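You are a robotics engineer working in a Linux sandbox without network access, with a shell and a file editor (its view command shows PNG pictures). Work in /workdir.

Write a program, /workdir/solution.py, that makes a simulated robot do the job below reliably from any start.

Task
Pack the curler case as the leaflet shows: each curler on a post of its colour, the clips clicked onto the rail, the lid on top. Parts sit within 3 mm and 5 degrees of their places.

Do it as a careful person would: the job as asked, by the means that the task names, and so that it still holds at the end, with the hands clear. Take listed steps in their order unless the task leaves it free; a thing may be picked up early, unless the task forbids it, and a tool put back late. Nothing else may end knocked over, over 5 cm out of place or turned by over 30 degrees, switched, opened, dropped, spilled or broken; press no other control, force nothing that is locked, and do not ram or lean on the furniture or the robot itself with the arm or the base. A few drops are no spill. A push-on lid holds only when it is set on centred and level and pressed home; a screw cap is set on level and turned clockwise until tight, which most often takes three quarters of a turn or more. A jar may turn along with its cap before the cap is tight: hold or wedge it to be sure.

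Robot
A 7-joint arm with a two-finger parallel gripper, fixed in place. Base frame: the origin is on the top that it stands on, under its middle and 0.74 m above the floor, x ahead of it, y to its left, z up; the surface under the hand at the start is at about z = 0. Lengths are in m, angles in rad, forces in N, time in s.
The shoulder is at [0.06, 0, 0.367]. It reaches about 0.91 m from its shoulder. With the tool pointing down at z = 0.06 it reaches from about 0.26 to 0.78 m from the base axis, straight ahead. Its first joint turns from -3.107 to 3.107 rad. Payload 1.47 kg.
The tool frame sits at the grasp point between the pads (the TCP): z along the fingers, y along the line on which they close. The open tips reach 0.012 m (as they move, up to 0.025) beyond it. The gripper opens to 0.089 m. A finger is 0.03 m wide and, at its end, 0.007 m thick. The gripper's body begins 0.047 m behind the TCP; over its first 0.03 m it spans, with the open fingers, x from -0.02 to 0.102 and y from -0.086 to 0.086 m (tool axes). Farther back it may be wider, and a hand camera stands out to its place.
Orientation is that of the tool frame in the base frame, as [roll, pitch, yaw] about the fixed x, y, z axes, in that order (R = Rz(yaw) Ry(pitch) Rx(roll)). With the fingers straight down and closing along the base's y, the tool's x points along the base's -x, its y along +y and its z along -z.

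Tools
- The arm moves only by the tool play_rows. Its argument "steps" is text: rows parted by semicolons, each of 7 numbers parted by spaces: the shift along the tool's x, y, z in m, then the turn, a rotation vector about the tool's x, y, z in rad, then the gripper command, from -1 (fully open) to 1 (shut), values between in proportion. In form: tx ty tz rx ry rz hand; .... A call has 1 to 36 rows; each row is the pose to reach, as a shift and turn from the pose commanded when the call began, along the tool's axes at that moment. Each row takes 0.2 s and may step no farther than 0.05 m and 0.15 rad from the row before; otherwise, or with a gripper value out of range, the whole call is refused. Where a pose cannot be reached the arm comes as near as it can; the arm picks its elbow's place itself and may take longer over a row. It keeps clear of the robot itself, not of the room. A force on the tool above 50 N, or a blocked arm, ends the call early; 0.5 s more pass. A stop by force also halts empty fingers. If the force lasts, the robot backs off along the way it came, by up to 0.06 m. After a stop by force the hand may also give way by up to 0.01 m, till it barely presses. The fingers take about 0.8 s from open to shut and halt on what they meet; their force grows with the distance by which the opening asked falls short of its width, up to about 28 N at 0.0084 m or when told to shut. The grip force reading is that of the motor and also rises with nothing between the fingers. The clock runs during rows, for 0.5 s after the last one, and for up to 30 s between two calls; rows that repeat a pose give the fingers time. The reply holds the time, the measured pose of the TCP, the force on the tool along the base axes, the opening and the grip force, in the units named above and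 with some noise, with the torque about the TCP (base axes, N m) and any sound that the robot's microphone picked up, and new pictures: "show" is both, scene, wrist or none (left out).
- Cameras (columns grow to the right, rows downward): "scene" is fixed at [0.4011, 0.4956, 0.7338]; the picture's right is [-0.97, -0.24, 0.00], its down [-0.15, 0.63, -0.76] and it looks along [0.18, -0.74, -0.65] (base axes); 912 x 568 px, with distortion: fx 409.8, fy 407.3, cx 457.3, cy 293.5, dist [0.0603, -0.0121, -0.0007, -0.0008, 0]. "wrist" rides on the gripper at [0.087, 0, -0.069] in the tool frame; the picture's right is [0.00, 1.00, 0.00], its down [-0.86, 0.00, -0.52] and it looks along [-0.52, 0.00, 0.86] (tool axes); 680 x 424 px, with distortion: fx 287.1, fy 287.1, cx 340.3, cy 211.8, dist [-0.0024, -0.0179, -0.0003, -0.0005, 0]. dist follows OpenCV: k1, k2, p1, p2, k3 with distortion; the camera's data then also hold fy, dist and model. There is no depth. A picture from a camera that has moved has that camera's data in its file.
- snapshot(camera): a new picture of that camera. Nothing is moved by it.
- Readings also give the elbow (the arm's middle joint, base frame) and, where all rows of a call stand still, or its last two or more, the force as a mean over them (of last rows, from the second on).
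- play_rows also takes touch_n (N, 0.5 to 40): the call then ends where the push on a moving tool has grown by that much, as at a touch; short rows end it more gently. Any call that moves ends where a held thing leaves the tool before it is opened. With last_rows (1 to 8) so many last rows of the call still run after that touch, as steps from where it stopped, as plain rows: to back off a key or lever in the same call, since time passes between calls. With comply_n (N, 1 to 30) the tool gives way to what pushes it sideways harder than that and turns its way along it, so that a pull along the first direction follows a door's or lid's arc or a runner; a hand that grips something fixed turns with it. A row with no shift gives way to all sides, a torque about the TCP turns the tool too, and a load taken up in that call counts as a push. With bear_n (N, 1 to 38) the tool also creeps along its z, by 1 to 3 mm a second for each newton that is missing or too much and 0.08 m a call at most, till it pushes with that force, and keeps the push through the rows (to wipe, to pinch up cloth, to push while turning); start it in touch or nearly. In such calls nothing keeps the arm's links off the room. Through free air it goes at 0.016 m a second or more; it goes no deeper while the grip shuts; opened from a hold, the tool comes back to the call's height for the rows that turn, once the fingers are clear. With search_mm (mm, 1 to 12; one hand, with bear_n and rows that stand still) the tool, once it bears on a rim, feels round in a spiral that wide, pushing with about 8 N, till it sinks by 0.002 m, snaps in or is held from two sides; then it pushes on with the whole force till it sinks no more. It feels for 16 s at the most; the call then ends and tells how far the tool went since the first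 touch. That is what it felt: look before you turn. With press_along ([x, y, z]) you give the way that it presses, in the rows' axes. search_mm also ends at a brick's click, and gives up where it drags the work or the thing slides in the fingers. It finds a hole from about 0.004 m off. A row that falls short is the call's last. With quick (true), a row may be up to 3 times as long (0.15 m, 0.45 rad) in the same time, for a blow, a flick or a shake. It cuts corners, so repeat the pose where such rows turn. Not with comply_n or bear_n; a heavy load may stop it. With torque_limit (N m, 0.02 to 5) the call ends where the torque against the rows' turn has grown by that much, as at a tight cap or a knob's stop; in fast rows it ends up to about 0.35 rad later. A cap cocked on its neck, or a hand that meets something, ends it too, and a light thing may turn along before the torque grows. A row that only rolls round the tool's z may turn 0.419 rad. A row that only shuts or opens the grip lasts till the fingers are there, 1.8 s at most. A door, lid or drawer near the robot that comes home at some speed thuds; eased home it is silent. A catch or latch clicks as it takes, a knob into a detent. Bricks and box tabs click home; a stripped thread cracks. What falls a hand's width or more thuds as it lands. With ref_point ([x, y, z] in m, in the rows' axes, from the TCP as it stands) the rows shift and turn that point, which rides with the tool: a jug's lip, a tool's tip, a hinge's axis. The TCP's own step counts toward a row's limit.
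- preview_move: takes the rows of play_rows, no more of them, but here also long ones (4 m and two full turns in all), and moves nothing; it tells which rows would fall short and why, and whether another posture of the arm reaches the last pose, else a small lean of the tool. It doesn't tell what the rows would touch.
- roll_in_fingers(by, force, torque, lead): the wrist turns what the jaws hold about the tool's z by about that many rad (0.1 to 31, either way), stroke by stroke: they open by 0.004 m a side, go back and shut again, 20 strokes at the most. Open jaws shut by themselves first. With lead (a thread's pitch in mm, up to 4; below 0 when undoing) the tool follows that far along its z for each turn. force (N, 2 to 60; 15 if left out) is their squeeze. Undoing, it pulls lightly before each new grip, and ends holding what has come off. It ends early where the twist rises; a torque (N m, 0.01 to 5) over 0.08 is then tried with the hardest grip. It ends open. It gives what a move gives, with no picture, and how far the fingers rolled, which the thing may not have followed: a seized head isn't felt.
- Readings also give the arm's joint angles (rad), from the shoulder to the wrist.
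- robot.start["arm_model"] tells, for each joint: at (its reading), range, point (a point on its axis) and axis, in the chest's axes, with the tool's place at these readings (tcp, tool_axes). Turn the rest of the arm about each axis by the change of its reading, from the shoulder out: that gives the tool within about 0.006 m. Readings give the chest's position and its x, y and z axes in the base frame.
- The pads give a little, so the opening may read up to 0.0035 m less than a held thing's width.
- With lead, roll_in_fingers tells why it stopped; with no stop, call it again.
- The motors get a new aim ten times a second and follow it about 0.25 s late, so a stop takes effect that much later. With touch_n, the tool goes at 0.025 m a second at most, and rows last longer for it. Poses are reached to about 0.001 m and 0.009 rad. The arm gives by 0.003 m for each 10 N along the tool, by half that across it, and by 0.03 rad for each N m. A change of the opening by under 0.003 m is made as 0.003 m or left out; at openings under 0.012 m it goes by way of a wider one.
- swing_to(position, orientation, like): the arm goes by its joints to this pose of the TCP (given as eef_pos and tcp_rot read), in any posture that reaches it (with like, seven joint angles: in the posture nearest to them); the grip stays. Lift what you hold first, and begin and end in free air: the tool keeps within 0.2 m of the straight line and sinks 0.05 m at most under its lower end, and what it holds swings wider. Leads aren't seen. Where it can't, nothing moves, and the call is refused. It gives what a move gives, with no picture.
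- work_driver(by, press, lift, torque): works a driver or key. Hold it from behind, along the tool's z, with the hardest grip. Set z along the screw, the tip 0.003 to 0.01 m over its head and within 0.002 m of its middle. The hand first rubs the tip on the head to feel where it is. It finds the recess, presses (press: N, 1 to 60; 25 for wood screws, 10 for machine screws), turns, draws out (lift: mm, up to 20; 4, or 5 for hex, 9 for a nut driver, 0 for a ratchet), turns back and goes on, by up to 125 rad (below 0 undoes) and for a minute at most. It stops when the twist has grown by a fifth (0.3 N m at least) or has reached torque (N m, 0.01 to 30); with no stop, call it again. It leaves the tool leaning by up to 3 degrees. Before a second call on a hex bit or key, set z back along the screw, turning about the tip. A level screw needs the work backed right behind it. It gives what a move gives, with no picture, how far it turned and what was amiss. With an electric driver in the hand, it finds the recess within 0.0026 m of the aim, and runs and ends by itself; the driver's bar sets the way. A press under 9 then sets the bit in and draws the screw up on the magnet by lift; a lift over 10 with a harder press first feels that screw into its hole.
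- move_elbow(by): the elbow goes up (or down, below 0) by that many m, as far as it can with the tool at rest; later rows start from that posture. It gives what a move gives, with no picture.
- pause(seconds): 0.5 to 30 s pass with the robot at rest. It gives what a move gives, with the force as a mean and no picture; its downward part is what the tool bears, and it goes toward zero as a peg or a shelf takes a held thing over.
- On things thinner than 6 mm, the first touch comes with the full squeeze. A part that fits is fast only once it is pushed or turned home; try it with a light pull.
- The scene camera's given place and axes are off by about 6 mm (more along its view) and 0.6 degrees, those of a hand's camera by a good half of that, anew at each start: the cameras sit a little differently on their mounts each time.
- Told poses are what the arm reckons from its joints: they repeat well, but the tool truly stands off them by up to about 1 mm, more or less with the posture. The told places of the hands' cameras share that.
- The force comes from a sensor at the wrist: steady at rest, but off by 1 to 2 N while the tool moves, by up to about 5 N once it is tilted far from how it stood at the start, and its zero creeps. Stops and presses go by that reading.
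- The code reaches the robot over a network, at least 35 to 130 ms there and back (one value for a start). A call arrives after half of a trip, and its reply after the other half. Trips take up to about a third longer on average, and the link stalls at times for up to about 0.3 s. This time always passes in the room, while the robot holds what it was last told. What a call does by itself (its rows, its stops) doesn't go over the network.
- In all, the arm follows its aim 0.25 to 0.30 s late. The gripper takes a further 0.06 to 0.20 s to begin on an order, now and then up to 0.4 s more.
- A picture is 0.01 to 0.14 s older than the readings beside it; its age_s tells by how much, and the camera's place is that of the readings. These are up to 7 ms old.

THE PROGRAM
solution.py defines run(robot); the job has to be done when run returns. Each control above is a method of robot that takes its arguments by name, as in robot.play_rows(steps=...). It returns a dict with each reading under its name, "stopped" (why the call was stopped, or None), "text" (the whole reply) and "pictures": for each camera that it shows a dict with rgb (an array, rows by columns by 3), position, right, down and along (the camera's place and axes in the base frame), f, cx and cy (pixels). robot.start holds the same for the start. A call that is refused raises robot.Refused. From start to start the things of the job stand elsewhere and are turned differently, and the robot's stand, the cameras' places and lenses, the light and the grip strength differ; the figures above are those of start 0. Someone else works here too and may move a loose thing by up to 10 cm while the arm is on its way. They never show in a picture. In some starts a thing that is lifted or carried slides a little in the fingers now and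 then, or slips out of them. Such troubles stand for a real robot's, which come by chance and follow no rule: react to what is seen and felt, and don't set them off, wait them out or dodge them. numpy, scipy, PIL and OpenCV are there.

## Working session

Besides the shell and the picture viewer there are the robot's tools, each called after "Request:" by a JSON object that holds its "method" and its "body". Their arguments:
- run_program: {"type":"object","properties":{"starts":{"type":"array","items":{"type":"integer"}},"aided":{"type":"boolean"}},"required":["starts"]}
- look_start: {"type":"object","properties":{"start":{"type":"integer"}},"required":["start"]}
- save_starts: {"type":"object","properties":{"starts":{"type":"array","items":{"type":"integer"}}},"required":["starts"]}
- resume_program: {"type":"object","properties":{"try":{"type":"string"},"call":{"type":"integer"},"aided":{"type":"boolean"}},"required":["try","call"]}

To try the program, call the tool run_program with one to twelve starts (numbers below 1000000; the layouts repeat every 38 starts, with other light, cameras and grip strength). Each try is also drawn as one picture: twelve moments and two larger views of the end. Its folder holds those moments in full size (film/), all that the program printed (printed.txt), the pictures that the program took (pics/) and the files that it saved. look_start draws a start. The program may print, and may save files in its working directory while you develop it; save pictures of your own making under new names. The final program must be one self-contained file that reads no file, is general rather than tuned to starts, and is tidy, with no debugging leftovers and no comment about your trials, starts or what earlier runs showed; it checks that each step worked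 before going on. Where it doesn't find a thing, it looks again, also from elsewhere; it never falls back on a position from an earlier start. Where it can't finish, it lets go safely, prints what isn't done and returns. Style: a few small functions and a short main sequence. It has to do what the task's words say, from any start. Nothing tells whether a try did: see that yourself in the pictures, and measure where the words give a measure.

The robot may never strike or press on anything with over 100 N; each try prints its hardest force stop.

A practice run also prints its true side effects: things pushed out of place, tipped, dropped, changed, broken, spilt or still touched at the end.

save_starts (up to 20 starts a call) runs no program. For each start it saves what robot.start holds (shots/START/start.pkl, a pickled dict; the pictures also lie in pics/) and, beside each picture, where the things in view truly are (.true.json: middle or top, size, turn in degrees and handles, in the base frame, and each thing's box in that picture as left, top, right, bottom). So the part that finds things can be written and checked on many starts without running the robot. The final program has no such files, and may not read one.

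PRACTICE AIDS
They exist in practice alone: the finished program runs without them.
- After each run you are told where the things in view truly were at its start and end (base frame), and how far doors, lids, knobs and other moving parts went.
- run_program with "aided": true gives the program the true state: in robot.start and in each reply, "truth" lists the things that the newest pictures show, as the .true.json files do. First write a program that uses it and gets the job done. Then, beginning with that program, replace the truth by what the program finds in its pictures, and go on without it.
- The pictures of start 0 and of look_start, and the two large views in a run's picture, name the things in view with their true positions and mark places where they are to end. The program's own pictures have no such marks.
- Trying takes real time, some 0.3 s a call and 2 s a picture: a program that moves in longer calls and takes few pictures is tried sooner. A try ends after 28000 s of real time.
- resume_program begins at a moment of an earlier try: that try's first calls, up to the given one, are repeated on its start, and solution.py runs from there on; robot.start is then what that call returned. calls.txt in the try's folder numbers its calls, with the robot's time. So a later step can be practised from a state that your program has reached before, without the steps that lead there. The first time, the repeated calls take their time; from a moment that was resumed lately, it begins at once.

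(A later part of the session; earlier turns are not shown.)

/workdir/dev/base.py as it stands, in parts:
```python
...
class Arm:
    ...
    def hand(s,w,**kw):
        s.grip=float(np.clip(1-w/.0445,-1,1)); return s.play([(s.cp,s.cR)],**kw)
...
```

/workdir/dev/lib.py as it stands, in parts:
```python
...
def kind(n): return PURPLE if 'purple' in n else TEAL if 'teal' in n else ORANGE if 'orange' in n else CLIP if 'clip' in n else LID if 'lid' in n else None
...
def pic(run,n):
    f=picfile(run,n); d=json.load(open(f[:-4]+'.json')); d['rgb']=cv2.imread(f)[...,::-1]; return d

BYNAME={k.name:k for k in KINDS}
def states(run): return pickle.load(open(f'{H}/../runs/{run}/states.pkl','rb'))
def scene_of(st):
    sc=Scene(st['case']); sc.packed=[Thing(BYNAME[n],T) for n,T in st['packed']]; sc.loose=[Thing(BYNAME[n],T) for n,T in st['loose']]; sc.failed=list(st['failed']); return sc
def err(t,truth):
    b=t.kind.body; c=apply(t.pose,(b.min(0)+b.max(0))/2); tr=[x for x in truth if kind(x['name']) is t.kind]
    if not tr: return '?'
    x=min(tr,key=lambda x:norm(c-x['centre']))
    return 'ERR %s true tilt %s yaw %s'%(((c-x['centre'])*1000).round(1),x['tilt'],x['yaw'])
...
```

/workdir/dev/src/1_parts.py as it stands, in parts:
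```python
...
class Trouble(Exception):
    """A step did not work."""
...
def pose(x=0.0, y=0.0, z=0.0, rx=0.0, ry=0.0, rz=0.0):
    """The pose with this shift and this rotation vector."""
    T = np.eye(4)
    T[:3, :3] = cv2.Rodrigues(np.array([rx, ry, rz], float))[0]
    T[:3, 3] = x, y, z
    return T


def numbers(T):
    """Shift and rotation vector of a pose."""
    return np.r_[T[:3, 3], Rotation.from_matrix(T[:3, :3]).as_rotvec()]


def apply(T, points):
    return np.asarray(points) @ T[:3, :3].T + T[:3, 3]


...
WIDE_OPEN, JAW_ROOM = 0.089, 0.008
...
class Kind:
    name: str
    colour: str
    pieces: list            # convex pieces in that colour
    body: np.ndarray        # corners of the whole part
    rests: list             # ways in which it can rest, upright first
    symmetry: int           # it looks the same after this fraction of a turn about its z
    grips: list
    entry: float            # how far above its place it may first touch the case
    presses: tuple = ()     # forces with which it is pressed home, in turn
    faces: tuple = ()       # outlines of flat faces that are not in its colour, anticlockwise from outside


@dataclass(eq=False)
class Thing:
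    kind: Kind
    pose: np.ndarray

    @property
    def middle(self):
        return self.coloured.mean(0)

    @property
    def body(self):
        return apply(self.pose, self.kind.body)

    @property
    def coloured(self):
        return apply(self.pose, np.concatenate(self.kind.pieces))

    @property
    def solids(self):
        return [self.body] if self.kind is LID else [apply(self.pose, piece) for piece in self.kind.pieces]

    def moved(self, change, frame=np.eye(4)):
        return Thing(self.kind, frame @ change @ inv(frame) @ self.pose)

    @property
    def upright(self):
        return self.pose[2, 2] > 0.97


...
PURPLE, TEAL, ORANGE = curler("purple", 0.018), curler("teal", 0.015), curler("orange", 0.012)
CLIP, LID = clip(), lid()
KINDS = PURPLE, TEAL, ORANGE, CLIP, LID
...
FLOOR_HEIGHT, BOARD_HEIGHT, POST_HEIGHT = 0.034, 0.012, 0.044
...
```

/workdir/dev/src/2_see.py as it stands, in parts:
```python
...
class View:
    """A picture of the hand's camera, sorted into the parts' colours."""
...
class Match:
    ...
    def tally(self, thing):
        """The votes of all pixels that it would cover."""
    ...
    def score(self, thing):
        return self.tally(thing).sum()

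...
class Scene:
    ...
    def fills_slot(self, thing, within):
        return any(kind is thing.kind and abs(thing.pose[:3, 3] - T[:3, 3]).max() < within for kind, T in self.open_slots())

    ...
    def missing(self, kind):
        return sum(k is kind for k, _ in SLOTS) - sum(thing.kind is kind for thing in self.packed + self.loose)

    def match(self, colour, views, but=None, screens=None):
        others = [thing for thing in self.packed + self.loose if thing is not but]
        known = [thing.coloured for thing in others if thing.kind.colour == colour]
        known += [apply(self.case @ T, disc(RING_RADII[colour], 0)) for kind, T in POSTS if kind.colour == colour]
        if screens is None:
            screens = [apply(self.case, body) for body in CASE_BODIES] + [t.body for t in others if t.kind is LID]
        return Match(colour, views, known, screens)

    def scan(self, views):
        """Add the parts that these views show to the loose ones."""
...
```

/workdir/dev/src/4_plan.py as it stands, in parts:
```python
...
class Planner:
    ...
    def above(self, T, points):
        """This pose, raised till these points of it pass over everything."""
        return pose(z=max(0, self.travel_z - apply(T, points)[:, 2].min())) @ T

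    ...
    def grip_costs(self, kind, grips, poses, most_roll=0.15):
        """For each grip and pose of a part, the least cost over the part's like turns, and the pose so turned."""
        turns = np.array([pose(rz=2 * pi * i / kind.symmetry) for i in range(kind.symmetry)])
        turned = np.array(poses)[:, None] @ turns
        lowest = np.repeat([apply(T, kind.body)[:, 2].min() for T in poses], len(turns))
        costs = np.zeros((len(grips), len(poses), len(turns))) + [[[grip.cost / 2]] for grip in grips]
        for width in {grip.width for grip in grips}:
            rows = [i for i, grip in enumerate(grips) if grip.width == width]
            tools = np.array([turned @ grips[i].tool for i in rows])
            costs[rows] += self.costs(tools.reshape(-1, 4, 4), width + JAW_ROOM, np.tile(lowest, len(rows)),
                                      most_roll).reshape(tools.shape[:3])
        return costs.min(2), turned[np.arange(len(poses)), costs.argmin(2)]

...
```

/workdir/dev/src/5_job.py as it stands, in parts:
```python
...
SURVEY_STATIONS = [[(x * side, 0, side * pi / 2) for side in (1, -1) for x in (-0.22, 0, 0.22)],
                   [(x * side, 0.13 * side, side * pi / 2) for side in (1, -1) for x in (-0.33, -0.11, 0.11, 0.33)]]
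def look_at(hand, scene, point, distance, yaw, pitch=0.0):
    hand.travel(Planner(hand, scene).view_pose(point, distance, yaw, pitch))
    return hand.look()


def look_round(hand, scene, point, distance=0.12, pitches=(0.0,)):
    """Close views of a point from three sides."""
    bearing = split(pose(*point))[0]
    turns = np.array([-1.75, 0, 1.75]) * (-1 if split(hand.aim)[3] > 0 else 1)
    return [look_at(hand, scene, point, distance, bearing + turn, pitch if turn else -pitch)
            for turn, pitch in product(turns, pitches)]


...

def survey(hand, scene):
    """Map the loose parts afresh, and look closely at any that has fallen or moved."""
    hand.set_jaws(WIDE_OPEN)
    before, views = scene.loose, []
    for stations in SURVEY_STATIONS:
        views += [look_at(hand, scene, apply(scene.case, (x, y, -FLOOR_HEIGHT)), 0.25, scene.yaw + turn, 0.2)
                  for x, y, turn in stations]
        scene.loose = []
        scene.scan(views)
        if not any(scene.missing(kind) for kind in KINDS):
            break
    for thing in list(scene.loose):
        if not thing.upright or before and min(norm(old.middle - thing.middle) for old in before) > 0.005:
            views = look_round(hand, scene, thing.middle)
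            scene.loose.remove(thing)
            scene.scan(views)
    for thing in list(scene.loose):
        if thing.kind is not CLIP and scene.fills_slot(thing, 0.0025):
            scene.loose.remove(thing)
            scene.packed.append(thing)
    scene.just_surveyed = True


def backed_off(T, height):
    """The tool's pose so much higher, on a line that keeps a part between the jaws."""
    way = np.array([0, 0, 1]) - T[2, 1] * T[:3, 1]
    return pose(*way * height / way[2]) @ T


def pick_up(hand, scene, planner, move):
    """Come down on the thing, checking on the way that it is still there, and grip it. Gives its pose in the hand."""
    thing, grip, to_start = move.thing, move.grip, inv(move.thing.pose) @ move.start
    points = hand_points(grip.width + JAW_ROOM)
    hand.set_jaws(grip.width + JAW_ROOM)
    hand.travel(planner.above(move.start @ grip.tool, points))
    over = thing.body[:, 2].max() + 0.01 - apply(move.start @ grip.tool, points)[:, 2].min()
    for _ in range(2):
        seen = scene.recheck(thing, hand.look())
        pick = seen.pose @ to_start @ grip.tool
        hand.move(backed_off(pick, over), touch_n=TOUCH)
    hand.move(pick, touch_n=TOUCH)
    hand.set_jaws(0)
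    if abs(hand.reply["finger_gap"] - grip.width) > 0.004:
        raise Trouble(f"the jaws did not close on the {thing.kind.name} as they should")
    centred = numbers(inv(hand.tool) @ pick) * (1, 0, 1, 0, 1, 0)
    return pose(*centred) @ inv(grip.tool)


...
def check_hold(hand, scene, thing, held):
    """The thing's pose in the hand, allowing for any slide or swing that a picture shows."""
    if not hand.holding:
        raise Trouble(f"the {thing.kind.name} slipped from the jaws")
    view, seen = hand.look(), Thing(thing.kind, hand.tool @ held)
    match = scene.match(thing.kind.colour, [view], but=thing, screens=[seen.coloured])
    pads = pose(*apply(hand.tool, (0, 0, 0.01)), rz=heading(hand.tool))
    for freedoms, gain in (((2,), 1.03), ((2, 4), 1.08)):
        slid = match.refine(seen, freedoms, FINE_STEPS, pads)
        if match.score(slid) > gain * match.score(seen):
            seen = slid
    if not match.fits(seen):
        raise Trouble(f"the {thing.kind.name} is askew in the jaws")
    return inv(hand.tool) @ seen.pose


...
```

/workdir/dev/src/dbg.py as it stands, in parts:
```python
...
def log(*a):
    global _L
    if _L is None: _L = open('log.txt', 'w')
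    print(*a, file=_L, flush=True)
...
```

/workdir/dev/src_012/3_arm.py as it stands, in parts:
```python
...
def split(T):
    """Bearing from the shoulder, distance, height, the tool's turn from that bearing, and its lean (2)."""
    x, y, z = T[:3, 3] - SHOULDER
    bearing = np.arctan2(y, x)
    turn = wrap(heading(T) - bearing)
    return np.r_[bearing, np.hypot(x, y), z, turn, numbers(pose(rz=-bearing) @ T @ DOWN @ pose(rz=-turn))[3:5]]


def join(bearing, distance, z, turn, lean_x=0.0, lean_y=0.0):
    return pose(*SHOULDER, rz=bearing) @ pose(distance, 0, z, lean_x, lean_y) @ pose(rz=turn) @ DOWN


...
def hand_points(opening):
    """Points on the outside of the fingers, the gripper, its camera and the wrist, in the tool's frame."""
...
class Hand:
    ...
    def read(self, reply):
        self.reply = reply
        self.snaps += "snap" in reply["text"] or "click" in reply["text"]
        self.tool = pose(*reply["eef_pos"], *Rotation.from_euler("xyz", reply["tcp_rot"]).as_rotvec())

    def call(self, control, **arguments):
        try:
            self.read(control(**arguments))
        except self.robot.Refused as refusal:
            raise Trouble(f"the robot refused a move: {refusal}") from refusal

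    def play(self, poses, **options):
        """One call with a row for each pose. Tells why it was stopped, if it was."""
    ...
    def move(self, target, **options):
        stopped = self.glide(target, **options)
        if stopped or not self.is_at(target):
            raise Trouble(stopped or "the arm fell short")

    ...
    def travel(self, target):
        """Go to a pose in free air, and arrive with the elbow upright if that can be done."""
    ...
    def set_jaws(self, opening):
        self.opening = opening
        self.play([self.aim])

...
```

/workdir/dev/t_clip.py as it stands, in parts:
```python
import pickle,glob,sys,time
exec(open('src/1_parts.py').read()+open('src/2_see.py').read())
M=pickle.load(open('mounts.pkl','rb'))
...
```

```bash
cd /workdir/dev; cat > t_h.py <<'EOF'
from lib import *
import sys
for run in sys.argv[1:]:
    S,T=states(run)
    for name,st in S:
        if name!='check_hold': continue
        sc=scene_of(st); k=BYNAME[st['thing'][0]]
        th=[t for t in sc.loose+sc.packed if t.kind is k and abs(t.pose-st['thing'][1]).max()<1e-6][0]
        n=st['look']+1
        if n not in T: continue
        class H_:
            holding=True; tool=st['tool']
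            def look(self): return View(pic(run,n),st['mount'])
        h=H_()
        try:
            r=check_hold(h,sc,th,st['held']); t=Thing(k,h.tool@r)
            m=sc.match(k.colour,[h.look()],but=th,screens=[Thing(k,h.tool@st['held']).coloured]); v=m.tally(t)
            print(run[4:],n,k.name[:6],'slide',(numbers(inv(st['held'])@r)*1000).round(1)[[2,3,4]],err(t,T[n])[:28],'| before',err(Thing(k,h.tool@st['held']),T[n])[:24],'q %.2f %.2f'%((v>0).mean(),(v==-1).mean()))
        except Trouble as e: print(run,n,k.name,'TROUBLE',e)
EOF
python t_h.py 012_start7 012_start8 012_start11 012_start13 012_start14 | awk '{print}' | cut -c1-150; grep -h SHOWS ../runs/012_*/log.txt | grep lid | cut -c1-170
```

```text
start7 16 purple slide [ 0. -0.  0.] ERR [-0.1 -0.7 -0.6] true ti | before ERR [-0.1 -0.7 -0.6] tru q 0.70 0.00
start7 20 purple slide [-3. -0. -0.] ERR [ 0.2 -0.5 -0.6] true ti | before ERR [ 0.2 -0.5  2.4] tru q 0.59 0.00
start7 24 purple slide [-0.  0. -0.] ERR [-0.3 -1.  -1.2] true ti | before ERR [-0.3 -1.  -1.2] tru q 0.79 0.00
start7 28 teal c slide [-0. -0.  0.] ERR [-0.4 -2.  -0.3] true ti | before ERR [-0.4 -2.  -0.3] tru q 0.70 0.00
start7 32 teal c slide [0. 0. 0.] ERR [-0.2 -1.7 -0.3] true ti | before ERR [-0.2 -1.7 -0.3] tru q 0.78 0.00
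start7 36 teal c slide [ 0. -0. -0.] ERR [ 0.5 -1.1 -0.7] true ti | before ERR [ 0.5 -1.1 -0.7] tru q 0.78 0.00
start7 40 orange slide [ 0. -0. -0.] ERR [ 1.1 -1.2 -0.1] true ti | before ERR [ 1.1 -1.2 -0.1] tru q 0.68 0.00
start7 44 orange slide [ 0. -0. -0.] ERR [ 0.6 -2.  -0.8] true ti | before ERR [ 0.6 -2.  -0.8] tru q 0.71 0.00
start7 48 orange slide [ 0.  0. -0.] ERR [ 0.5 -2.  -0.9] true ti | before ERR [ 0.5 -2.  -0.9] tru q 0.78 0.00
start7 66 clip slide [ 0. -0. -0.] ERR [ 0.5 -1.6 -0.5] true ti | before ERR [ 0.5 -1.6 -0.5] tru q 0.85 0.00
start7 69 clip slide [ 0. -0.  0.] ERR [ 0.4 -1.1 -0.1] true ti | before ERR [ 0.4 -1.1 -0.1] tru q 0.85 0.00
start7 72 clip slide [-0.  0.  0.] ERR [ 1.4 -1.7  0.3] true ti | before ERR [ 1.4 -1.7  0.3] tru q 0.79 0.00
start7 75 clip slide [-0. -0.  0.] ERR [ 1.  -1.5 -0.6] true ti | before ERR [ 1.  -1.5 -0.6] tru q 0.78 0.00
start7 81 lid slide [ 0.  0. -0.] ERR [ 0.9 -1.9 -0.1] true ti | before ERR [ 0.9 -1.9 -0.1] tru q 0.57 0.00
start8 16 purple slide [-0. -0. -0.] ERR [-0.1  0.6 -0.9] true ti | before ERR [-0.1  0.6 -0.9] tru q 0.73 0.01
start8 20 purple slide [-5. -0. -0.] ERR [ 0.   0.3 -0.3] true ti | before ERR [0.  0.3 4.7] true t q 0.62 0.00
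start8 24 purple slide [ 0. -0. -0.] ERR [ 0.2  0.1 -0.4] true ti | before ERR [ 0.2  0.1 -0.4] tru q 0.77 0.00
start8 28 teal c slide [-0.  0. -0.] ERR [-0.4 -0.2 -0.5] true ti | before ERR [-0.4 -0.2 -0.5] tru q 0.67 0.01
start8 32 teal c slide [ 0. -0.  0.] ERR [-0.7 -0.2 -1.1] true ti | before ERR [-0.7 -0.2 -1.1] tru q 0.79 0.01
start8 36 teal c slide [-0.  0.  0.] ERR [-0.5 -0.6 -1. ] true ti | before ERR [-0.5 -0.6 -1. ] tru q 0.82 0.01
start8 51 orange slide [ 0.  0. -0.] ERR [-0.   0.1 -0.4] true ti | before ERR [-0.   0.1 -0.4] tru q 0.76 0.00
start8 55 orange slide [0. 0. 0.] ERR [ 0.4  0.  -0.3] true ti | before ERR [ 0.4  0.  -0.3] tru q 0.71 0.00
start8 59 orange slide [-0.  0.  0.] ERR [-0.4  0.1 -0.9] true ti | before ERR [-0.4  0.1 -0.9] tru q 0.83 0.00
start8 63 clip slide [-0.  0.  0.] ERR [ 0.3 -0.2 -0.3] true ti | before ERR [ 0.3 -0.2 -0.3] tru q 0.88 0.00
start8 66 clip slide [ 0. -0.  0.] ERR [ 0.1  0.4 -0.3] true ti | before ERR [ 0.1  0.4 -0.3] tru q 0.80 0.00
start8 69 clip slide [ 0.  0. -0.] ERR [ 0.4 -0.8  1.1] true ti | before ERR [ 0.4 -0.8  1.1] tru q 0.89 0.00
start8 72 clip slide [ 0. -0.  0.] ERR [ 0.6 -0.6 -0.7] true ti | before ERR [ 0.6 -0.6 -0.7] tru q 0.90 0.00
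start8 78 lid slide [ 0. -0.  0.] ERR [ 0.7 -0.2 -1. ] true ti | before ERR [ 0.7 -0.2 -1. ] tru q 0.71 0.00
start11 16 purple slide [ 1.5  0.  -0. ] ERR [-0.4 -1.3  1.8] true ti | before ERR [-0.4 -1.3  0.3] tru q 0.71 0.00
start11 20 purple slide [0. 0. 0.] ERR [0.2 0.3 0.4] true tilt  | before ERR [0.2 0.3 0.4] true t q 0.60 0.00
start11 24 purple slide [ 0.  0. -0.] ERR [ 0.1 -0.1  0.3] true ti | before ERR [ 0.1 -0.1  0.3] tru q 0.76 0.00
start11 28 teal c slide [0. 0. 0.] ERR [-0.  -0.1  0.3] true ti | before ERR [-0.  -0.1  0.3] tru q 0.69 0.01
start11 32 teal c slide [-0. -0. -0.] ERR [ 0.3 -0.8 -0.1] true ti | before ERR [ 0.3 -0.8 -0.1] tru q 0.77 0.00
start11 36 teal c slide [-0. -0.  0.] ERR [0.7 0.5 0.6] true tilt  | before ERR [0.7 0.5 0.6] true t q 0.79 0.00
start11 40 orange slide [ 0.  0. -0.] ERR [0.3 0.  0. ] true tilt  | before ERR [0.3 0.  0. ] true t q 0.73 0.00
start11 44 orange slide [1.5 0.  0. ] ERR [-0.1 -0.1  1.2] true ti | before ERR [-0.1 -0.1 -0.3] tru q 0.73 0.00
start11 59 orange slide [-0.  0.  0.] ERR [-0.2 -0.1  0.3] true ti | before ERR [-0.2 -0.1  0.3] tru q 0.80 0.00
start11 65 orange slide [ 0. -0.  0.] ERR [ 0.3 -0.1 -0.8] true ti | before ERR [ 0.3 -0.1 -0.8] tru q 0.88 0.00
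start11 81 orange slide [-3.5  0.   0. ] ERR [ 0.1  0.  -1.2] true ti | before ERR [0.1 0.  2.3] true t q 0.73 0.00
start11 85 clip slide [-0. -0.  0.] ERR [-0.5 -0.   0.3] true ti | before ERR [-0.5 -0.   0.3] tru q 0.89 0.00
start11 88 clip slide [ 0. -0.  0.] ERR [-0.2  0.4  0.2] true ti | before ERR [-0.2  0.4  0.2] tru q 0.83 0.00
start11 91 clip slide [0. 0. 0.] ERR [ 0.4 -0.9  0.6] true ti | before ERR [ 0.4 -0.9  0.6] tru q 0.90 0.00
start11 94 clip slide [-1.7  0.  -0. ] ERR [ 0.2 -0.4  1.3] true ti | before ERR [ 0.2 -0.4  3.1] tru q 0.83 0.00
start11 100 lid slide [-3. -0. -0.] ERR [ 0.2 -0.5  0.8] true ti | before ERR [ 0.2 -0.5  3.8] tru q 0.71 0.00
start11 101 lid slide [ 0.  0. -0.] ERR [ 0.4 -0.6  3. ] true ti | before ERR [ 0.4 -0.6  3. ] tru q 0.69 0.00
start13 33 purple slide [-0. -0. -0.] ERR [ 1.   0.5 -0.3] true ti | before ERR [ 1.   0.5 -0.3] tru q 0.72 0.00
start13 37 purple slide [ 0. -0. -0.] ERR [ 0.6 -0.3  0.1] true ti | before ERR [ 0.6 -0.3  0.1] tru q 0.62 0.00
start13 41 purple slide [ 0.  0. -0.] ERR [ 0.2 -0.2  0.4] true ti | before ERR [ 0.2 -0.2  0.4] tru q 0.53 0.00
start13 47 purple slide [ 0. -0.  0.] ERR [-0.6 -1.9 -0. ] true ti | before ERR [-0.6 -1.9 -0. ] tru q 0.79 0.05
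start13 53 purple slide [ 0. -0. -0.] ERR [0.2 0.8 0.7] true tilt  | before ERR [0.2 0.8 0.7] true t q 0.80 0.00
start13 59 purple slide [1.7 0.  0. ] ERR [0.2 0.5 1.1] true tilt  | before ERR [ 0.2  0.5 -0.6] tru q 0.91 0.00
start13 65 purple slide [0. 0. 0.] ERR [ 0.6 -0.5 -0.5] true ti | before ERR [ 0.6 -0.5 -0.5] tru q 0.68 0.00
start13 69 teal c slide [ 0.  0. -0.] ERR [0.8 0.3 0.4] true tilt  | before ERR [0.8 0.3 0.4] true t q 0.71 0.00
start13 73 teal c slide [ 0. -0. -0.] ERR [ 0.8  0.7 -0. ] true ti | before ERR [ 0.8  0.7 -0. ] tru q 0.79 0.00
start13 77 teal c slide [-0. -0.  0.] ERR [-5.   5.9 -0.1] true ti | before ERR [-5.   5.9 -0.1] tru q 0.71 0.03
start13 83 teal c slide [-0. -0.  0.] ERR [-0.2  0.8  0. ] true ti | before ERR [-0.2  0.8  0. ] tru q 0.57 0.00
start13 89 teal c slide [ 3. -0. -0.] ERR [ 0.5 -0.2  3.7] true ti | before ERR [ 0.5 -0.2  0.7] tru q 0.87 0.02
start13 95 teal c slide [-0.  0.  0.] ERR [-0.   0.4  0.3] true ti | before ERR [-0.   0.4  0.3] tru q 0.75 0.00
start13 99 orange slide [ 1.5 -0.   0. ] ERR [-1.3 -0.7  1.9] true ti | before ERR [-1.3 -0.7  0.4] tru q 0.68 0.00
start13 103 orange slide [ 0. -0.  0.] ERR [ 0.3  0.8 -0.3] true ti | before ERR [ 0.3  0.8 -0.3] tru q 0.73 0.00
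start13 107 orange slide [ 0. -0. -0.] ERR [0.6 0.4 0.3] true tilt  | before ERR [0.6 0.4 0.3] true t q 0.78 0.00
start13 111 clip slide [-0. -0. -0.] ERR [ 1.5 -0.8  0.9] true ti | before ERR [ 1.5 -0.8  0.9] tru q 0.89 0.00
start13 114 clip slide [ 0. -0.  0.] ERR [ 0.6 -0.7 -0.3] true ti | before ERR [ 0.6 -0.7 -0.3] tru q 0.89 0.00
start13 117 clip slide [-0.  0.  0.] ERR [0.2 0.3 0.2] true tilt  | before ERR [0.2 0.3 0.2] true t q 0.90 0.00
start13 120 clip slide [-2.2  0.   0. ] ERR [-0.3  1.2 -0.7] true ti | before ERR [-0.3  1.2  1.6] tru q 0.94 0.00
start13 126 lid slide [-0.  0. -0.] ERR [ 1.5 -1.6 -0.2] true ti | before ERR [ 1.5 -1.6 -0.2] tru q 0.70 0.00
start14 16 purple slide [ 0.7  0.  -0. ] ERR [-0.2 -0.2  0.8] true ti | before ERR [-0.2 -0.2  0.1] tru q 0.74 0.00
start14 31 purple slide [ 1.2 -0.  -0. ] ERR [-0.3 -0.7  1.6] true ti | before ERR [-0.3 -0.7  0.4] tru q 0.73 0.00
start14 35 purple slide [ 0. -0.  0.] ERR [ 0.2 -0.1  0.3] true ti | before ERR [ 0.2 -0.1  0.3] tru q 0.77 0.00
start14 39 teal c slide [ 1. -0.  0.] ERR [ 0.2 -0.2  1.2] true ti | before ERR [ 0.2 -0.2  0.2] tru q 0.68 0.01
start14 43 teal c slide [ 0. -0. -0.] ERR [0.5 0.8 0.5] true tilt  | before ERR [0.5 0.8 0.5] true t q 0.77 0.00
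start14 47 teal c slide [-0.  0. -0.] ERR [-0.   0.1  0.6] true ti | before ERR [-0.   0.1  0.6] tru q 0.80 0.01
start14 51 orange slide [ 0. -0.  0.] ERR [0.3 0.9 0.8] true tilt  | before ERR [0.3 0.9 0.8] true t q 0.77 0.00
start14 55 orange slide [ 1.5  0.  -0. ] ERR [-0.6 -0.8  2.3] true ti | before ERR [-0.6 -0.8  0.8] tru q 0.76 0.00
start14 59 orange slide [-0. -0. -0.] ERR [-0.   0.6  0.4] true ti | before ERR [-0.   0.6  0.4] tru q 0.82 0.00
start14 63 clip slide [ 0. -0. -0.] ERR [-0.2  0.8  0.4] true ti | before ERR [-0.2  0.8  0.4] tru q 0.89 0.00
start14 66 clip slide [-0.  0. -0.] ERR [ 0.4 -0.3  1. ] true ti | before ERR [ 0.4 -0.3  1. ] tru q 0.90 0.00
start14 69 clip slide [-0. -0.  0.] ERR [ 0.7 -1.1  0.5] true ti | before ERR [ 0.7 -1.1  0.5] tru q 0.87 0.00
start14 72 clip slide [-0.  0. -0.] ERR [ 0.3 -0.6  0.1] true ti | before ERR [ 0.3 -0.6  0.1] tru q 0.81 0.00
start14 78 lid slide [ 0. -0. -0.] ERR [ 0.7 -0.1  0.9] true ti | before ERR [ 0.7 -0.1  0.9] tru q 0.59 0.00
  SHOWS True lid    [ 474.1 -169.1   94. ] tilt 0.0 yaw -44.9  ERR [ 1.1 -0.1  0. ] true tilt 0 yaw 135.0 seen [-1.5  1.   0.3] q 0.76/0.00
  SHOWS True lid    [ 475.  -169.7   93.8] tilt 0.0 yaw -45.2  ERR [ 3.  -0.7 -0.2] true tilt 0 yaw 135.0 seen [-1.   0.3  0.5] q 0.77/0.00
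  SHOWS True lid    [ 474.3 -168.9   94.1] tilt 0.0 yaw -44.8  ERR [2.3 0.1 0.1] true tilt 0 yaw 135.0 seen [-1.5  0.   0.5] q 0.71/0.00
  SHOWS True lid    [ 473.7 -171.1   93.3] tilt 0.0 yaw -45.2  ERR [ 1.7 -2.1 -0.7] true tilt 0 yaw 135.0 seen [-1.5  0.   0. ] q 0.73/0.00
  SHOWS True lid    [ 474.1 -169.2   93. ] tilt 0.0 yaw -45.2  ERR [ 1.1 -0.2 -1. ] true tilt 0 yaw 135.0 seen [-1.3  0.5  0.3] q 0.77/0.00
```

```bash
cd /workdir/dev; ls ../runs/012_start8; python - <<'EOF'
from lib import *
for run in ['012_start7','012_start8','012_start11','012_start13','012_start14']:
    S,T=states(run); n=max(T); st=S[-1][1]
    print(run,'case est',(st['case'][:3,3]*1000).round(1),np.degrees(np.arctan2(st['case'][1,0],st['case'][0,0])).round(2))
    for k in (3,n-7,n):
        print('   ',k,[(x['name'],x['centre'],x['yaw']) for x in T[k] if 'case' in x['name'] or 'lid' in x['name'] or 'tray' in x['name']])
print([ (x['name'],x['centre'],x['size']) for x in T[n-7]])
EOF
grep -n -B12 -A3 'SHOWS True lid' ../runs/012_start8/log.txt | cut -c1-220 | head -5; tail -32 ../runs/012_start8/log.txt | cut -c1-230
```

```text
calls.txt
film
film.png
log.txt
pics
printed.txt
solution.py
states.pkl
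012_start7 case est [ 473.7 -171.1   45.8] 134.76
    3 [('curler case lid', [0.614, -0.373, 0.06], 135.0), ('curler case', [0.474, -0.17, 0.051], 135.0), ('roller case work board', [0.474, -0.17, 0.009], 135.0)]
    77 [('curler case lid', [0.614, -0.373, 0.06], 135.0), ('curler case', [0.473, -0.169, 0.051], 135.0), ('roller case work board', [0.474, -0.17, 0.009], 135.0)]
    84 [('curler case lid', [0.472, -0.169, 0.094], 135.0), ('curler case', [0.473, -0.169, 0.051], 135.0), ('roller case work board', [0.474, -0.17, 0.009], 135.0)]
012_start8 case est [ 474.1 -169.2   45.5] 134.83
    3 [('curler case lid', [0.614, -0.373, 0.06], 135.0), ('curler case', [0.474, -0.17, 0.051], 135.0), ('roller case work board', [0.474, -0.17, 0.009], 135.0)]
    74 [('curler case lid', [0.614, -0.373, 0.06], 135.0), ('curler case', [0.473, -0.169, 0.051], 135.0), ('roller case work board', [0.474, -0.17, 0.009], 135.0)]
    81 [('curler case lid', [0.473, -0.169, 0.094], 135.0), ('curler case', [0.473, -0.169, 0.051], 135.0), ('roller case work board', [0.474, -0.17, 0.009], 135.0)]
012_start11 case est [ 474.1 -169.1   46.5] 135.05
    3 [('curler case lid', [0.614, -0.373, 0.06], 135.0), ('curler case', [0.474, -0.17, 0.051], 135.0), ('roller case work board', [0.474, -0.17, 0.009], 135.0)]
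    97 [('curler case lid', [0.614, -0.373, 0.06], 135.0), ('curler case', [0.473, -0.169, 0.051], 135.0), ('roller case work board', [0.474, -0.17, 0.009], 135.0)]
    104 [('curler case lid', [0.473, -0.169, 0.094], 135.0), ('curler case', [0.473, -0.169, 0.051], 135.0), ('roller case work board', [0.474, -0.17, 0.009], 135.0)]
012_start13 case est [ 475.  -169.7   46.3] 134.78
    3 [('curler case lid', [0.614, -0.373, 0.06], 135.0), ('curler case', [0.474, -0.17, 0.051], 135.0), ('roller case work board', [0.474, -0.17, 0.009], 135.0)]
    122 [('curler case lid', [0.614, -0.373, 0.06], 135.0), ('curler case', [0.473, -0.169, 0.051], 135.0), ('roller case work board', [0.474, -0.17, 0.009], 135.0)]
    129 [('curler case lid', [0.472, -0.169, 0.094], 135.0), ('curler case', [0.473, -0.169, 0.051], 135.0), ('roller case work board', [0.474, -0.17, 0.009], 135.0)]
012_start14 case est [ 474.3 -168.9   46.6] 135.21
    3 [('curler case lid', [0.614, -0.373, 0.06], 135.0), ('curler case', [0.474, -0.17, 0.051], 135.0), ('roller case work board', [0.474, -0.17, 0.009], 135.0)]
    74 [('curler case lid', [0.614, -0.373, 0.06], 135.0), ('curler case', [0.473, -0.169, 0.051], 135.0), ('roller case work board', [0.474, -0.17, 0.009], 135.0)]
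    81 [('curler case lid', [0.472, -0.169, 0.094], 135.0), ('curler case', [0.473, -0.169, 0.051], 135.0), ('roller case work board', [0.474, -0.17, 0.009], 135.0)]
[('large purple curler', [0.452, -0.216, 0.079], [0.038, 0.036, 0.066]), ('large purple curler', [0.487, -0.251, 0.079], [0.038, 0.036, 0.066]), ('large purple curler', [0.416, -0.18, 0.079], [0.038, 0.036, 0.066]), ('medium teal curler', [0.523, -0.215, 0.079], [0.032, 0.03, 0.066]), ('medium teal curler', [0.452, -0.145, 0.079], [0.032, 0.03, 0.066]), ('medium teal curler', [0.487, -0.18, 0.079], [0.032, 0.03, 0.066]), ('small orange curler', [0.555, -0.183, 0.079], [0.026, 0.025, 0.066]), ('small orange curler', [0.52, -0.148, 0.079], [0.026, 0.025, 0.066]), ('small orange curler', [0.484, -0.112, 0.079], [0.026, 0.025, 0.066]), ('curler case lid', [0.614, -0.373, 0.06], [0.202, 0.162, 0.095]), ('pink curler clip', [0.456, -0.079, 0.074], [0.024, 0.026, 0.037]), ('pink curler clip', [0.432, -0.103, 0.074], [0.024, 0.026, 0.037]), ('pink curler clip', [0.383, -0.151, 0.074], [0.024, 0.026, 0.037]), ('pink curler clip', [0.407, -0.127, 0.074], [0.024, 0.026, 0.037]), ('curler case', [0.473, -0.169, 0.051], [0.212, 0.172, 0.078]), ('roller case work board', [0.474, -0.17, 0.009], [0.7, 0.32, 0.018])]
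490-    c347 t706 r14 {'bear_n': 9, 'comply_n': 2} [ 474.9 -169.9  150.2] F [-1.4, 0.1, 6.7] gap 0.014 j [ 0.    2.33 -0.    0.58  0.4 ] mean force: [-1.05, -0.1, 4.29]
491-    c348 t707 r6 {'bear_n': 20, 'comply_n': 2} [ 474.9 -169.8  150.1] F [-1.2, -0.3, 16.3] gap 0.014 j [ 0.    2.33 -0.01  0.58  0.41] mean force: [-2.71, 0.47, 15.85]
492-  SEAT off [ 1.2 -0.2 -0.1 -3.6 -4.  -0.7]
493-    c349 t709 r6 {'bear_n': 1, 'comply_n': 1.5} [ 472.3 -168.8  151.3] F [1.6, -2.0, 1.8] gap 0.014 j [-0.    2.35 -0.02  0.56  0.43] mean force: [1.98, -1.95, 2.59]
494-    c350 t712 r1  [ 472.1 -168.7  151.3] F [0.0, -0.5, -0.1] gap 0.0216 j [-0.    2.35 -0.02  0.56  0.43] mean force: [0.09, -0.65, -0.38]
     [ 614. -373.  116.] hd -45 p 0 r 0 -> [ 474. -169.  150.] hd -45 p 0 r 0 pack
    c332 t677 r1  [ 474.3 -169.1  225.6] F [-0.1, -0.5, 0.2] gap 0.0224 j [-0.08  2.27  0.01  0.8  -1.76] mean force: [-0.11, -0.52, 0.17]
    c333 t681 r20  [ 614.5 -372.4  155.9] F [-0.2, -0.5, 0.1] gap 0.0224 j [-0.36  1.23  0.33  1.05  0.02] mean force: [-0.02, -0.86, 0.19]
    c334 t682 swing  [ 614.  -373.5  196.2] F [0.0, -0.7, 0.4] gap 0.0224 j [-0.01  1.2   0.01  1.11  0.18] 
    c335 t684 r4  [ 613.8 -372.8  156. ] F [-0.2, -0.5, 0.2] gap 0.0224 j [-0.01  1.24  0.01  1.02  0.19] mean force: [0.14, -0.65, 0.03]
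  look 76
  RECHECK lid    [ 614.2 -373.8   59. ] tilt 0.0 yaw 134.7  ERR [ 0.2 -0.8 -1. ] true tilt 0 yaw 135.0 shift 0.7
    c337 t686 r3 {'touch_n': 6} [ 613.9 -373.8  140.8] F [-0.2, -0.5, 0.3] gap 0.0224 j [-0.02  1.24  0.02  1.    0.19] mean force: [-0.06, -0.65, 0.24]
  look 77
  RECHECK lid    [ 614.2 -373.8   59. ] tilt 0.0 yaw 134.1  ERR [ 0.2 -0.8 -1. ] true tilt 0 yaw 135.0 shift 0.7
    c339 t687 r3 {'touch_n': 6} [ 613.9 -373.8  140.9] F [-0.1, -0.4, 0.1] gap 0.0224 j [-0.02  1.24  0.02  1.    0.19] mean force: [-0.09, -0.5, 0.19]
    c340 t689 r3 {'touch_n': 6} [ 614.2 -374.3  116.2] F [-0.1, -0.4, 0.1] gap 0.0224 j [-0.02  1.24  0.02  0.96  0.19] mean force: [-0.08, -0.59, 0.08]
    c341 t690 r1  [ 614.1 -374.2  116.2] F [0.1, -0.5, 0.1] gap 0.014 j [-0.02  1.24  0.02  0.96  0.2 ] mean force: [-0.04, -0.31, 0.26]
    c342 t692 r7 {'touch_n': 4.5} [ 614.2 -374.1  124.3] F [0.0, -0.6, -2.2] gap 0.014 j [-0.02  1.24  0.02  0.97  0.2 ] mean force: [-0.05, -0.48, -2.35]
    c343 t695 r10  [ 614.1 -373.9  237. ] F [0.0, -0.7, -2.4] gap 0.014 j [-0.03  1.15  0.02  1.2   0.2 ] mean force: [-0.05, -0.39, -2.12]
    c344 t698 r11  [ 473.9 -169.3  235.2] F [0.0, -0.7, -2.1] gap 0.014 j [ 0.01  2.27 -0.    0.83  0.4 ] mean force: [-0.14, -0.4, -2.25]
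  look 78
  HOLD lid    [ 473.7 -169.2  178. ] tilt 0.1 yaw -45.2  ERR [ 0.7 -0.2 -1. ] true tilt 0 yaw 135.0 slide [ 0.  0.  0. -0.  0.  0.]
    c346 t702 r5 {'touch_n': 6} [ 473.8 -169.6  163.1] F [-0.1, -0.5, -2.1] gap 0.014 j [ 0.01  2.33 -0.    0.62  0.4 ] mean force: [0.03, -0.58, -2.2]
    c347 t706 r14 {'bear_n': 9, 'comply_n': 2} [ 474.9 -169.9  150.2] F [-1.4, 0.1, 6.7] gap 0.014 j [ 0.    2.33 -0.    0.58  0.4 ] mean force: [-1.05, -0.1, 4.29]
    c348 t707 r6 {'bear_n': 20, 'comply_n': 2} [ 474.9 -169.8  150.1] F [-1.2, -0.3, 16.3] gap 0.014 j [ 0.    2.33 -0.01  0.58  0.41] mean force: [-2.71, 0.47, 15.85]
  SEAT off [ 1.2 -0.2 -0.1 -3.6 -4.  -0.7]
    c349 t709 r6 {'bear_n': 1, 'comply_n': 1.5} [ 472.3 -168.8  151.3] F [1.6, -2.0, 1.8] gap 0.014 j [-0.    2.35 -0.02  0.56  0.43] mean force: [1.98, -1.95, 2.59]
    c350 t712 r1  [ 472.1 -168.7  151.3] F [0.0, -0.5, -0.1] gap 0.0216 j [-0.    2.35 -0.02  0.56  0.43] mean force: [0.09, -0.65, -0.38]
    c351 t714 r6  [ 471.7 -168.   180.1] F [0.1, -0.4, 0.1] gap 0.0216 j [-0.    2.34 -0.02  0.64  0.44] mean force: [-0.1, -0.34, 0.06]
    c352 t717 r14  [ 474.1 -168.6  251. ] F [-0.2, -0.4, -0.1] gap 0.0216 j [-0.08  2.25 -0.    0.87  1.76] mean force: [-0.14, -0.56, -0.05]
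  look 79
    c354 t721 r17  [ 473.7 -168.8  250.4] F [0.1, -0.4, 0.0] gap 0.0216 j [-0.07  2.25 -0.    0.87  0.  ] mean force: [0.05, -0.41, -0.01]
  look 80
    c356 t726 r17  [ 474.3 -169.6  251.1] F [0.0, -0.5, 0.0] gap 0.0216 j [-0.06  2.25  0.    0.87 -1.74] mean force: [-0.14, -0.49, 0.03]
  look 81
  SHOWS True lid    [ 474.1 -169.2   93. ] tilt 0.0 yaw -45.2  ERR [ 1.1 -0.2 -1. ] true tilt 0 yaw 135.0 seen [-1.3  0.5  0.3] q 0.77/0.00
```

```bash
cd /workdir/dev; python - <<'EOF'
import re
p='src/5_job.py'; s=open(p).read()
old=s[s.index('def survey(hand, scene):'):s.index('def backed_off(')]
new='''def survey(hand, scene):
    """Map the loose parts afresh from above, then look closely at those that are not as they were."""
    hand.set_jaws(WIDE_OPEN)
    before, views = scene.loose, []
    for stations in SURVEY_STATIONS:
        views += [look_at(hand, scene, apply(scene.case, (x, y, -FLOOR_HEIGHT)), 0.25, scene.yaw + turn, 0.2)
                  for x, y, turn in stations]
        scene.loose = []
        scene.scan(views)
        if not any(scene.missing(kind) for kind in KINDS):
            break
    changed = [thing for thing in scene.loose if not any(map(thing.resembles, before))]
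    unchanged = [next(filter(thing.resembles, before)) for thing in scene.loose if thing not in changed]
    while changed:
        point = min(changed, key=lambda thing: (thing.upright, norm(thing.middle - hand.tool[:3, 3]))).middle
        views += look_round(hand, scene, point)
        changed = [thing for thing in changed if norm(thing.middle - point) > (0.11 if thing.upright else 0.04)]
    scene.loose = unchanged
    scene.scan(views)
    for thing in list(scene.loose):
        if thing.kind is not CLIP and scene.fills_slot(thing, 0.0025):
            scene.loose.remove(thing)
            scene.packed.append(thing)
    scene.just_surveyed = True


'''
s=s.replace(old,new)
s=s.replace('''    hand.travel(planner.above(move.start @ grip.tool, points))
    over = thing.body[:, 2].max() + 0.01 - apply(move.start @ grip.tool, points)[:, 2].min()
''','''    over = thing.body[:, 2].max() + 0.01 - apply(move.start @ grip.tool, points)[:, 2].min()
    hand.travel(planner.above(backed_off(move.start @ grip.tool, over), points))
''')
s=s.replace('''        if match.score(slid) > gain * match.score(seen):
''','''        if match.score(slid) > gain * match.score(seen) and slid.middle[2] < seen.middle[2] + 0.0005:
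''')
open(p,'w').write(s)
p='src/1_parts.py'; s=open(p).read()
s=s.replace('''    @property
    def upright(self):
        return self.pose[2, 2] > 0.97
''','''    @property
    def upright(self):
        return self.pose[2, 2] > 0.97

    def resembles(self, other):
        """Whether the other is of the same kind, and lies nearly in the same place and way."""
        if other.kind is not self.kind or norm(other.middle - self.middle) > 0.005:
            return False
        return min(norm(numbers(inv(other.pose) @ self.pose @ turn)[3:]) for turn in self.kind.like_turns) < 0.3
''')
s=s.replace('''    faces: tuple = ()       # outlines of flat faces that are not in its colour, anticlockwise from outside
''','''    faces: tuple = ()       # outlines of flat faces that are not in its colour, anticlockwise from outside

    @property
    def like_turns(self):
        return np.array([pose(rz=2 * pi * i / self.symmetry) for i in range(self.symmetry)])
''')
open(p,'w').write(s)
p='src/4_plan.py'; s=open(p).read()
s=s.replace('''        turns = np.array([pose(rz=2 * pi * i / kind.symmetry) for i in range(kind.symmetry)])
        turned = np.array(poses)[:, None] @ turns
        lowest = np.repeat([apply(T, kind.body)[:, 2].min() for T in poses], len(turns))
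        costs = np.zeros((len(grips), len(poses), len(turns))) + [[[grip.cost / 2]] for grip in grips]
''','''        turned = np.array(poses)[:, None] @ kind.like_turns
        lowest = np.repeat([apply(T, kind.body)[:, 2].min() for T in poses], kind.symmetry)
        costs = np.zeros((len(grips), len(poses), kind.symmetry)) + [[[grip.cost / 2]] for grip in grips]
''')
open(p,'w').write(s)
EOF
cat > src/drop.py <<'EOF'


# ======== practice only: let go of things on purpose, to exercise the recovery
import random
_deliver0 = deliver; _R = [None]; _drops = []
_ODDS = {PURPLE: .12, TEAL: .15, ORANGE: .15, CLIP: .35, LID: .5}
def deliver(hand, scene, planner, move, held):
    if _R[0] is None: _R[0] = random.Random(int(abs(hand.mount[:3, 3]).sum() * 1e6))
    R = _R[0]; kind = move.thing.kind
    if R.random() > _ODDS[kind] or len(_drops) >= 5 or _drops.count(kind) >= 2:
        return _deliver0(hand, scene, planner, move, held)
    _drops.append(kind)
    over = lambda T: planner.above(T, np.r_[hand_points(move.grip.width), apply(held, kind.body)])
    hand.move(over(hand.aim), pace=0.015)
    a, b = split(hand.aim), split(over(move.goal @ inv(held)))
    n = int(max(norm(join(*a)[:3, 3] - join(*b)[:3, 3]) / .03, np.hypot(abs(a - b)[0] + abs(a - b)[3], norm((a - b)[4:])) / .12)) + 1
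    path = [join(*r) for r in np.linspace(a, b, n + 1)[1:]] + [join(*b)] * 3
    k = int(R.uniform(.35, 1.05) * n); path = path[:k + 3]
    while len(path) > 22:
        hand.play(path[:15]); path = path[15:]; k -= 15
    cmd = 1 - 2 * (move.grip.width + .008) / WIDE_OPEN
    rows = [np.r_[numbers(inv(hand.aim) @ T), 1 if i < k else cmd] for i, T in enumerate(path)]
    hand.call(hand.robot.play_rows, steps=";".join(" ".join(f"{v:.5f}" for v in row) for row in rows))
    hand.aim = hand.tool; hand.set_jaws(0)
    log('!! INJECTED drop of', kind.name, 'at %.2f of the way' % (k / n))
    raise Trouble('injected drop')
EOF
./build.sh dbg drop
cat > t_s.py <<'EOF'
from lib import *
for run in ['012_start10','012_start13']:
    S,T=states(run); st=[s for n,s in S if n=='take_step'][0]; sc=scene_of(st)
    print([ [int(a.resembles(b)) for b in sc.loose].count(1) for a in sc.loose])
EOF
python t_s.py
```

```text
1165 ../solution.py
[1, 1, 1, 1, 1, 1, 1, 1, 1, 1, 1, 1, 1, 1]
[1, 1, 1, 1, 1, 1, 1, 1, 1, 1, 1, 1, 1, 1]
```

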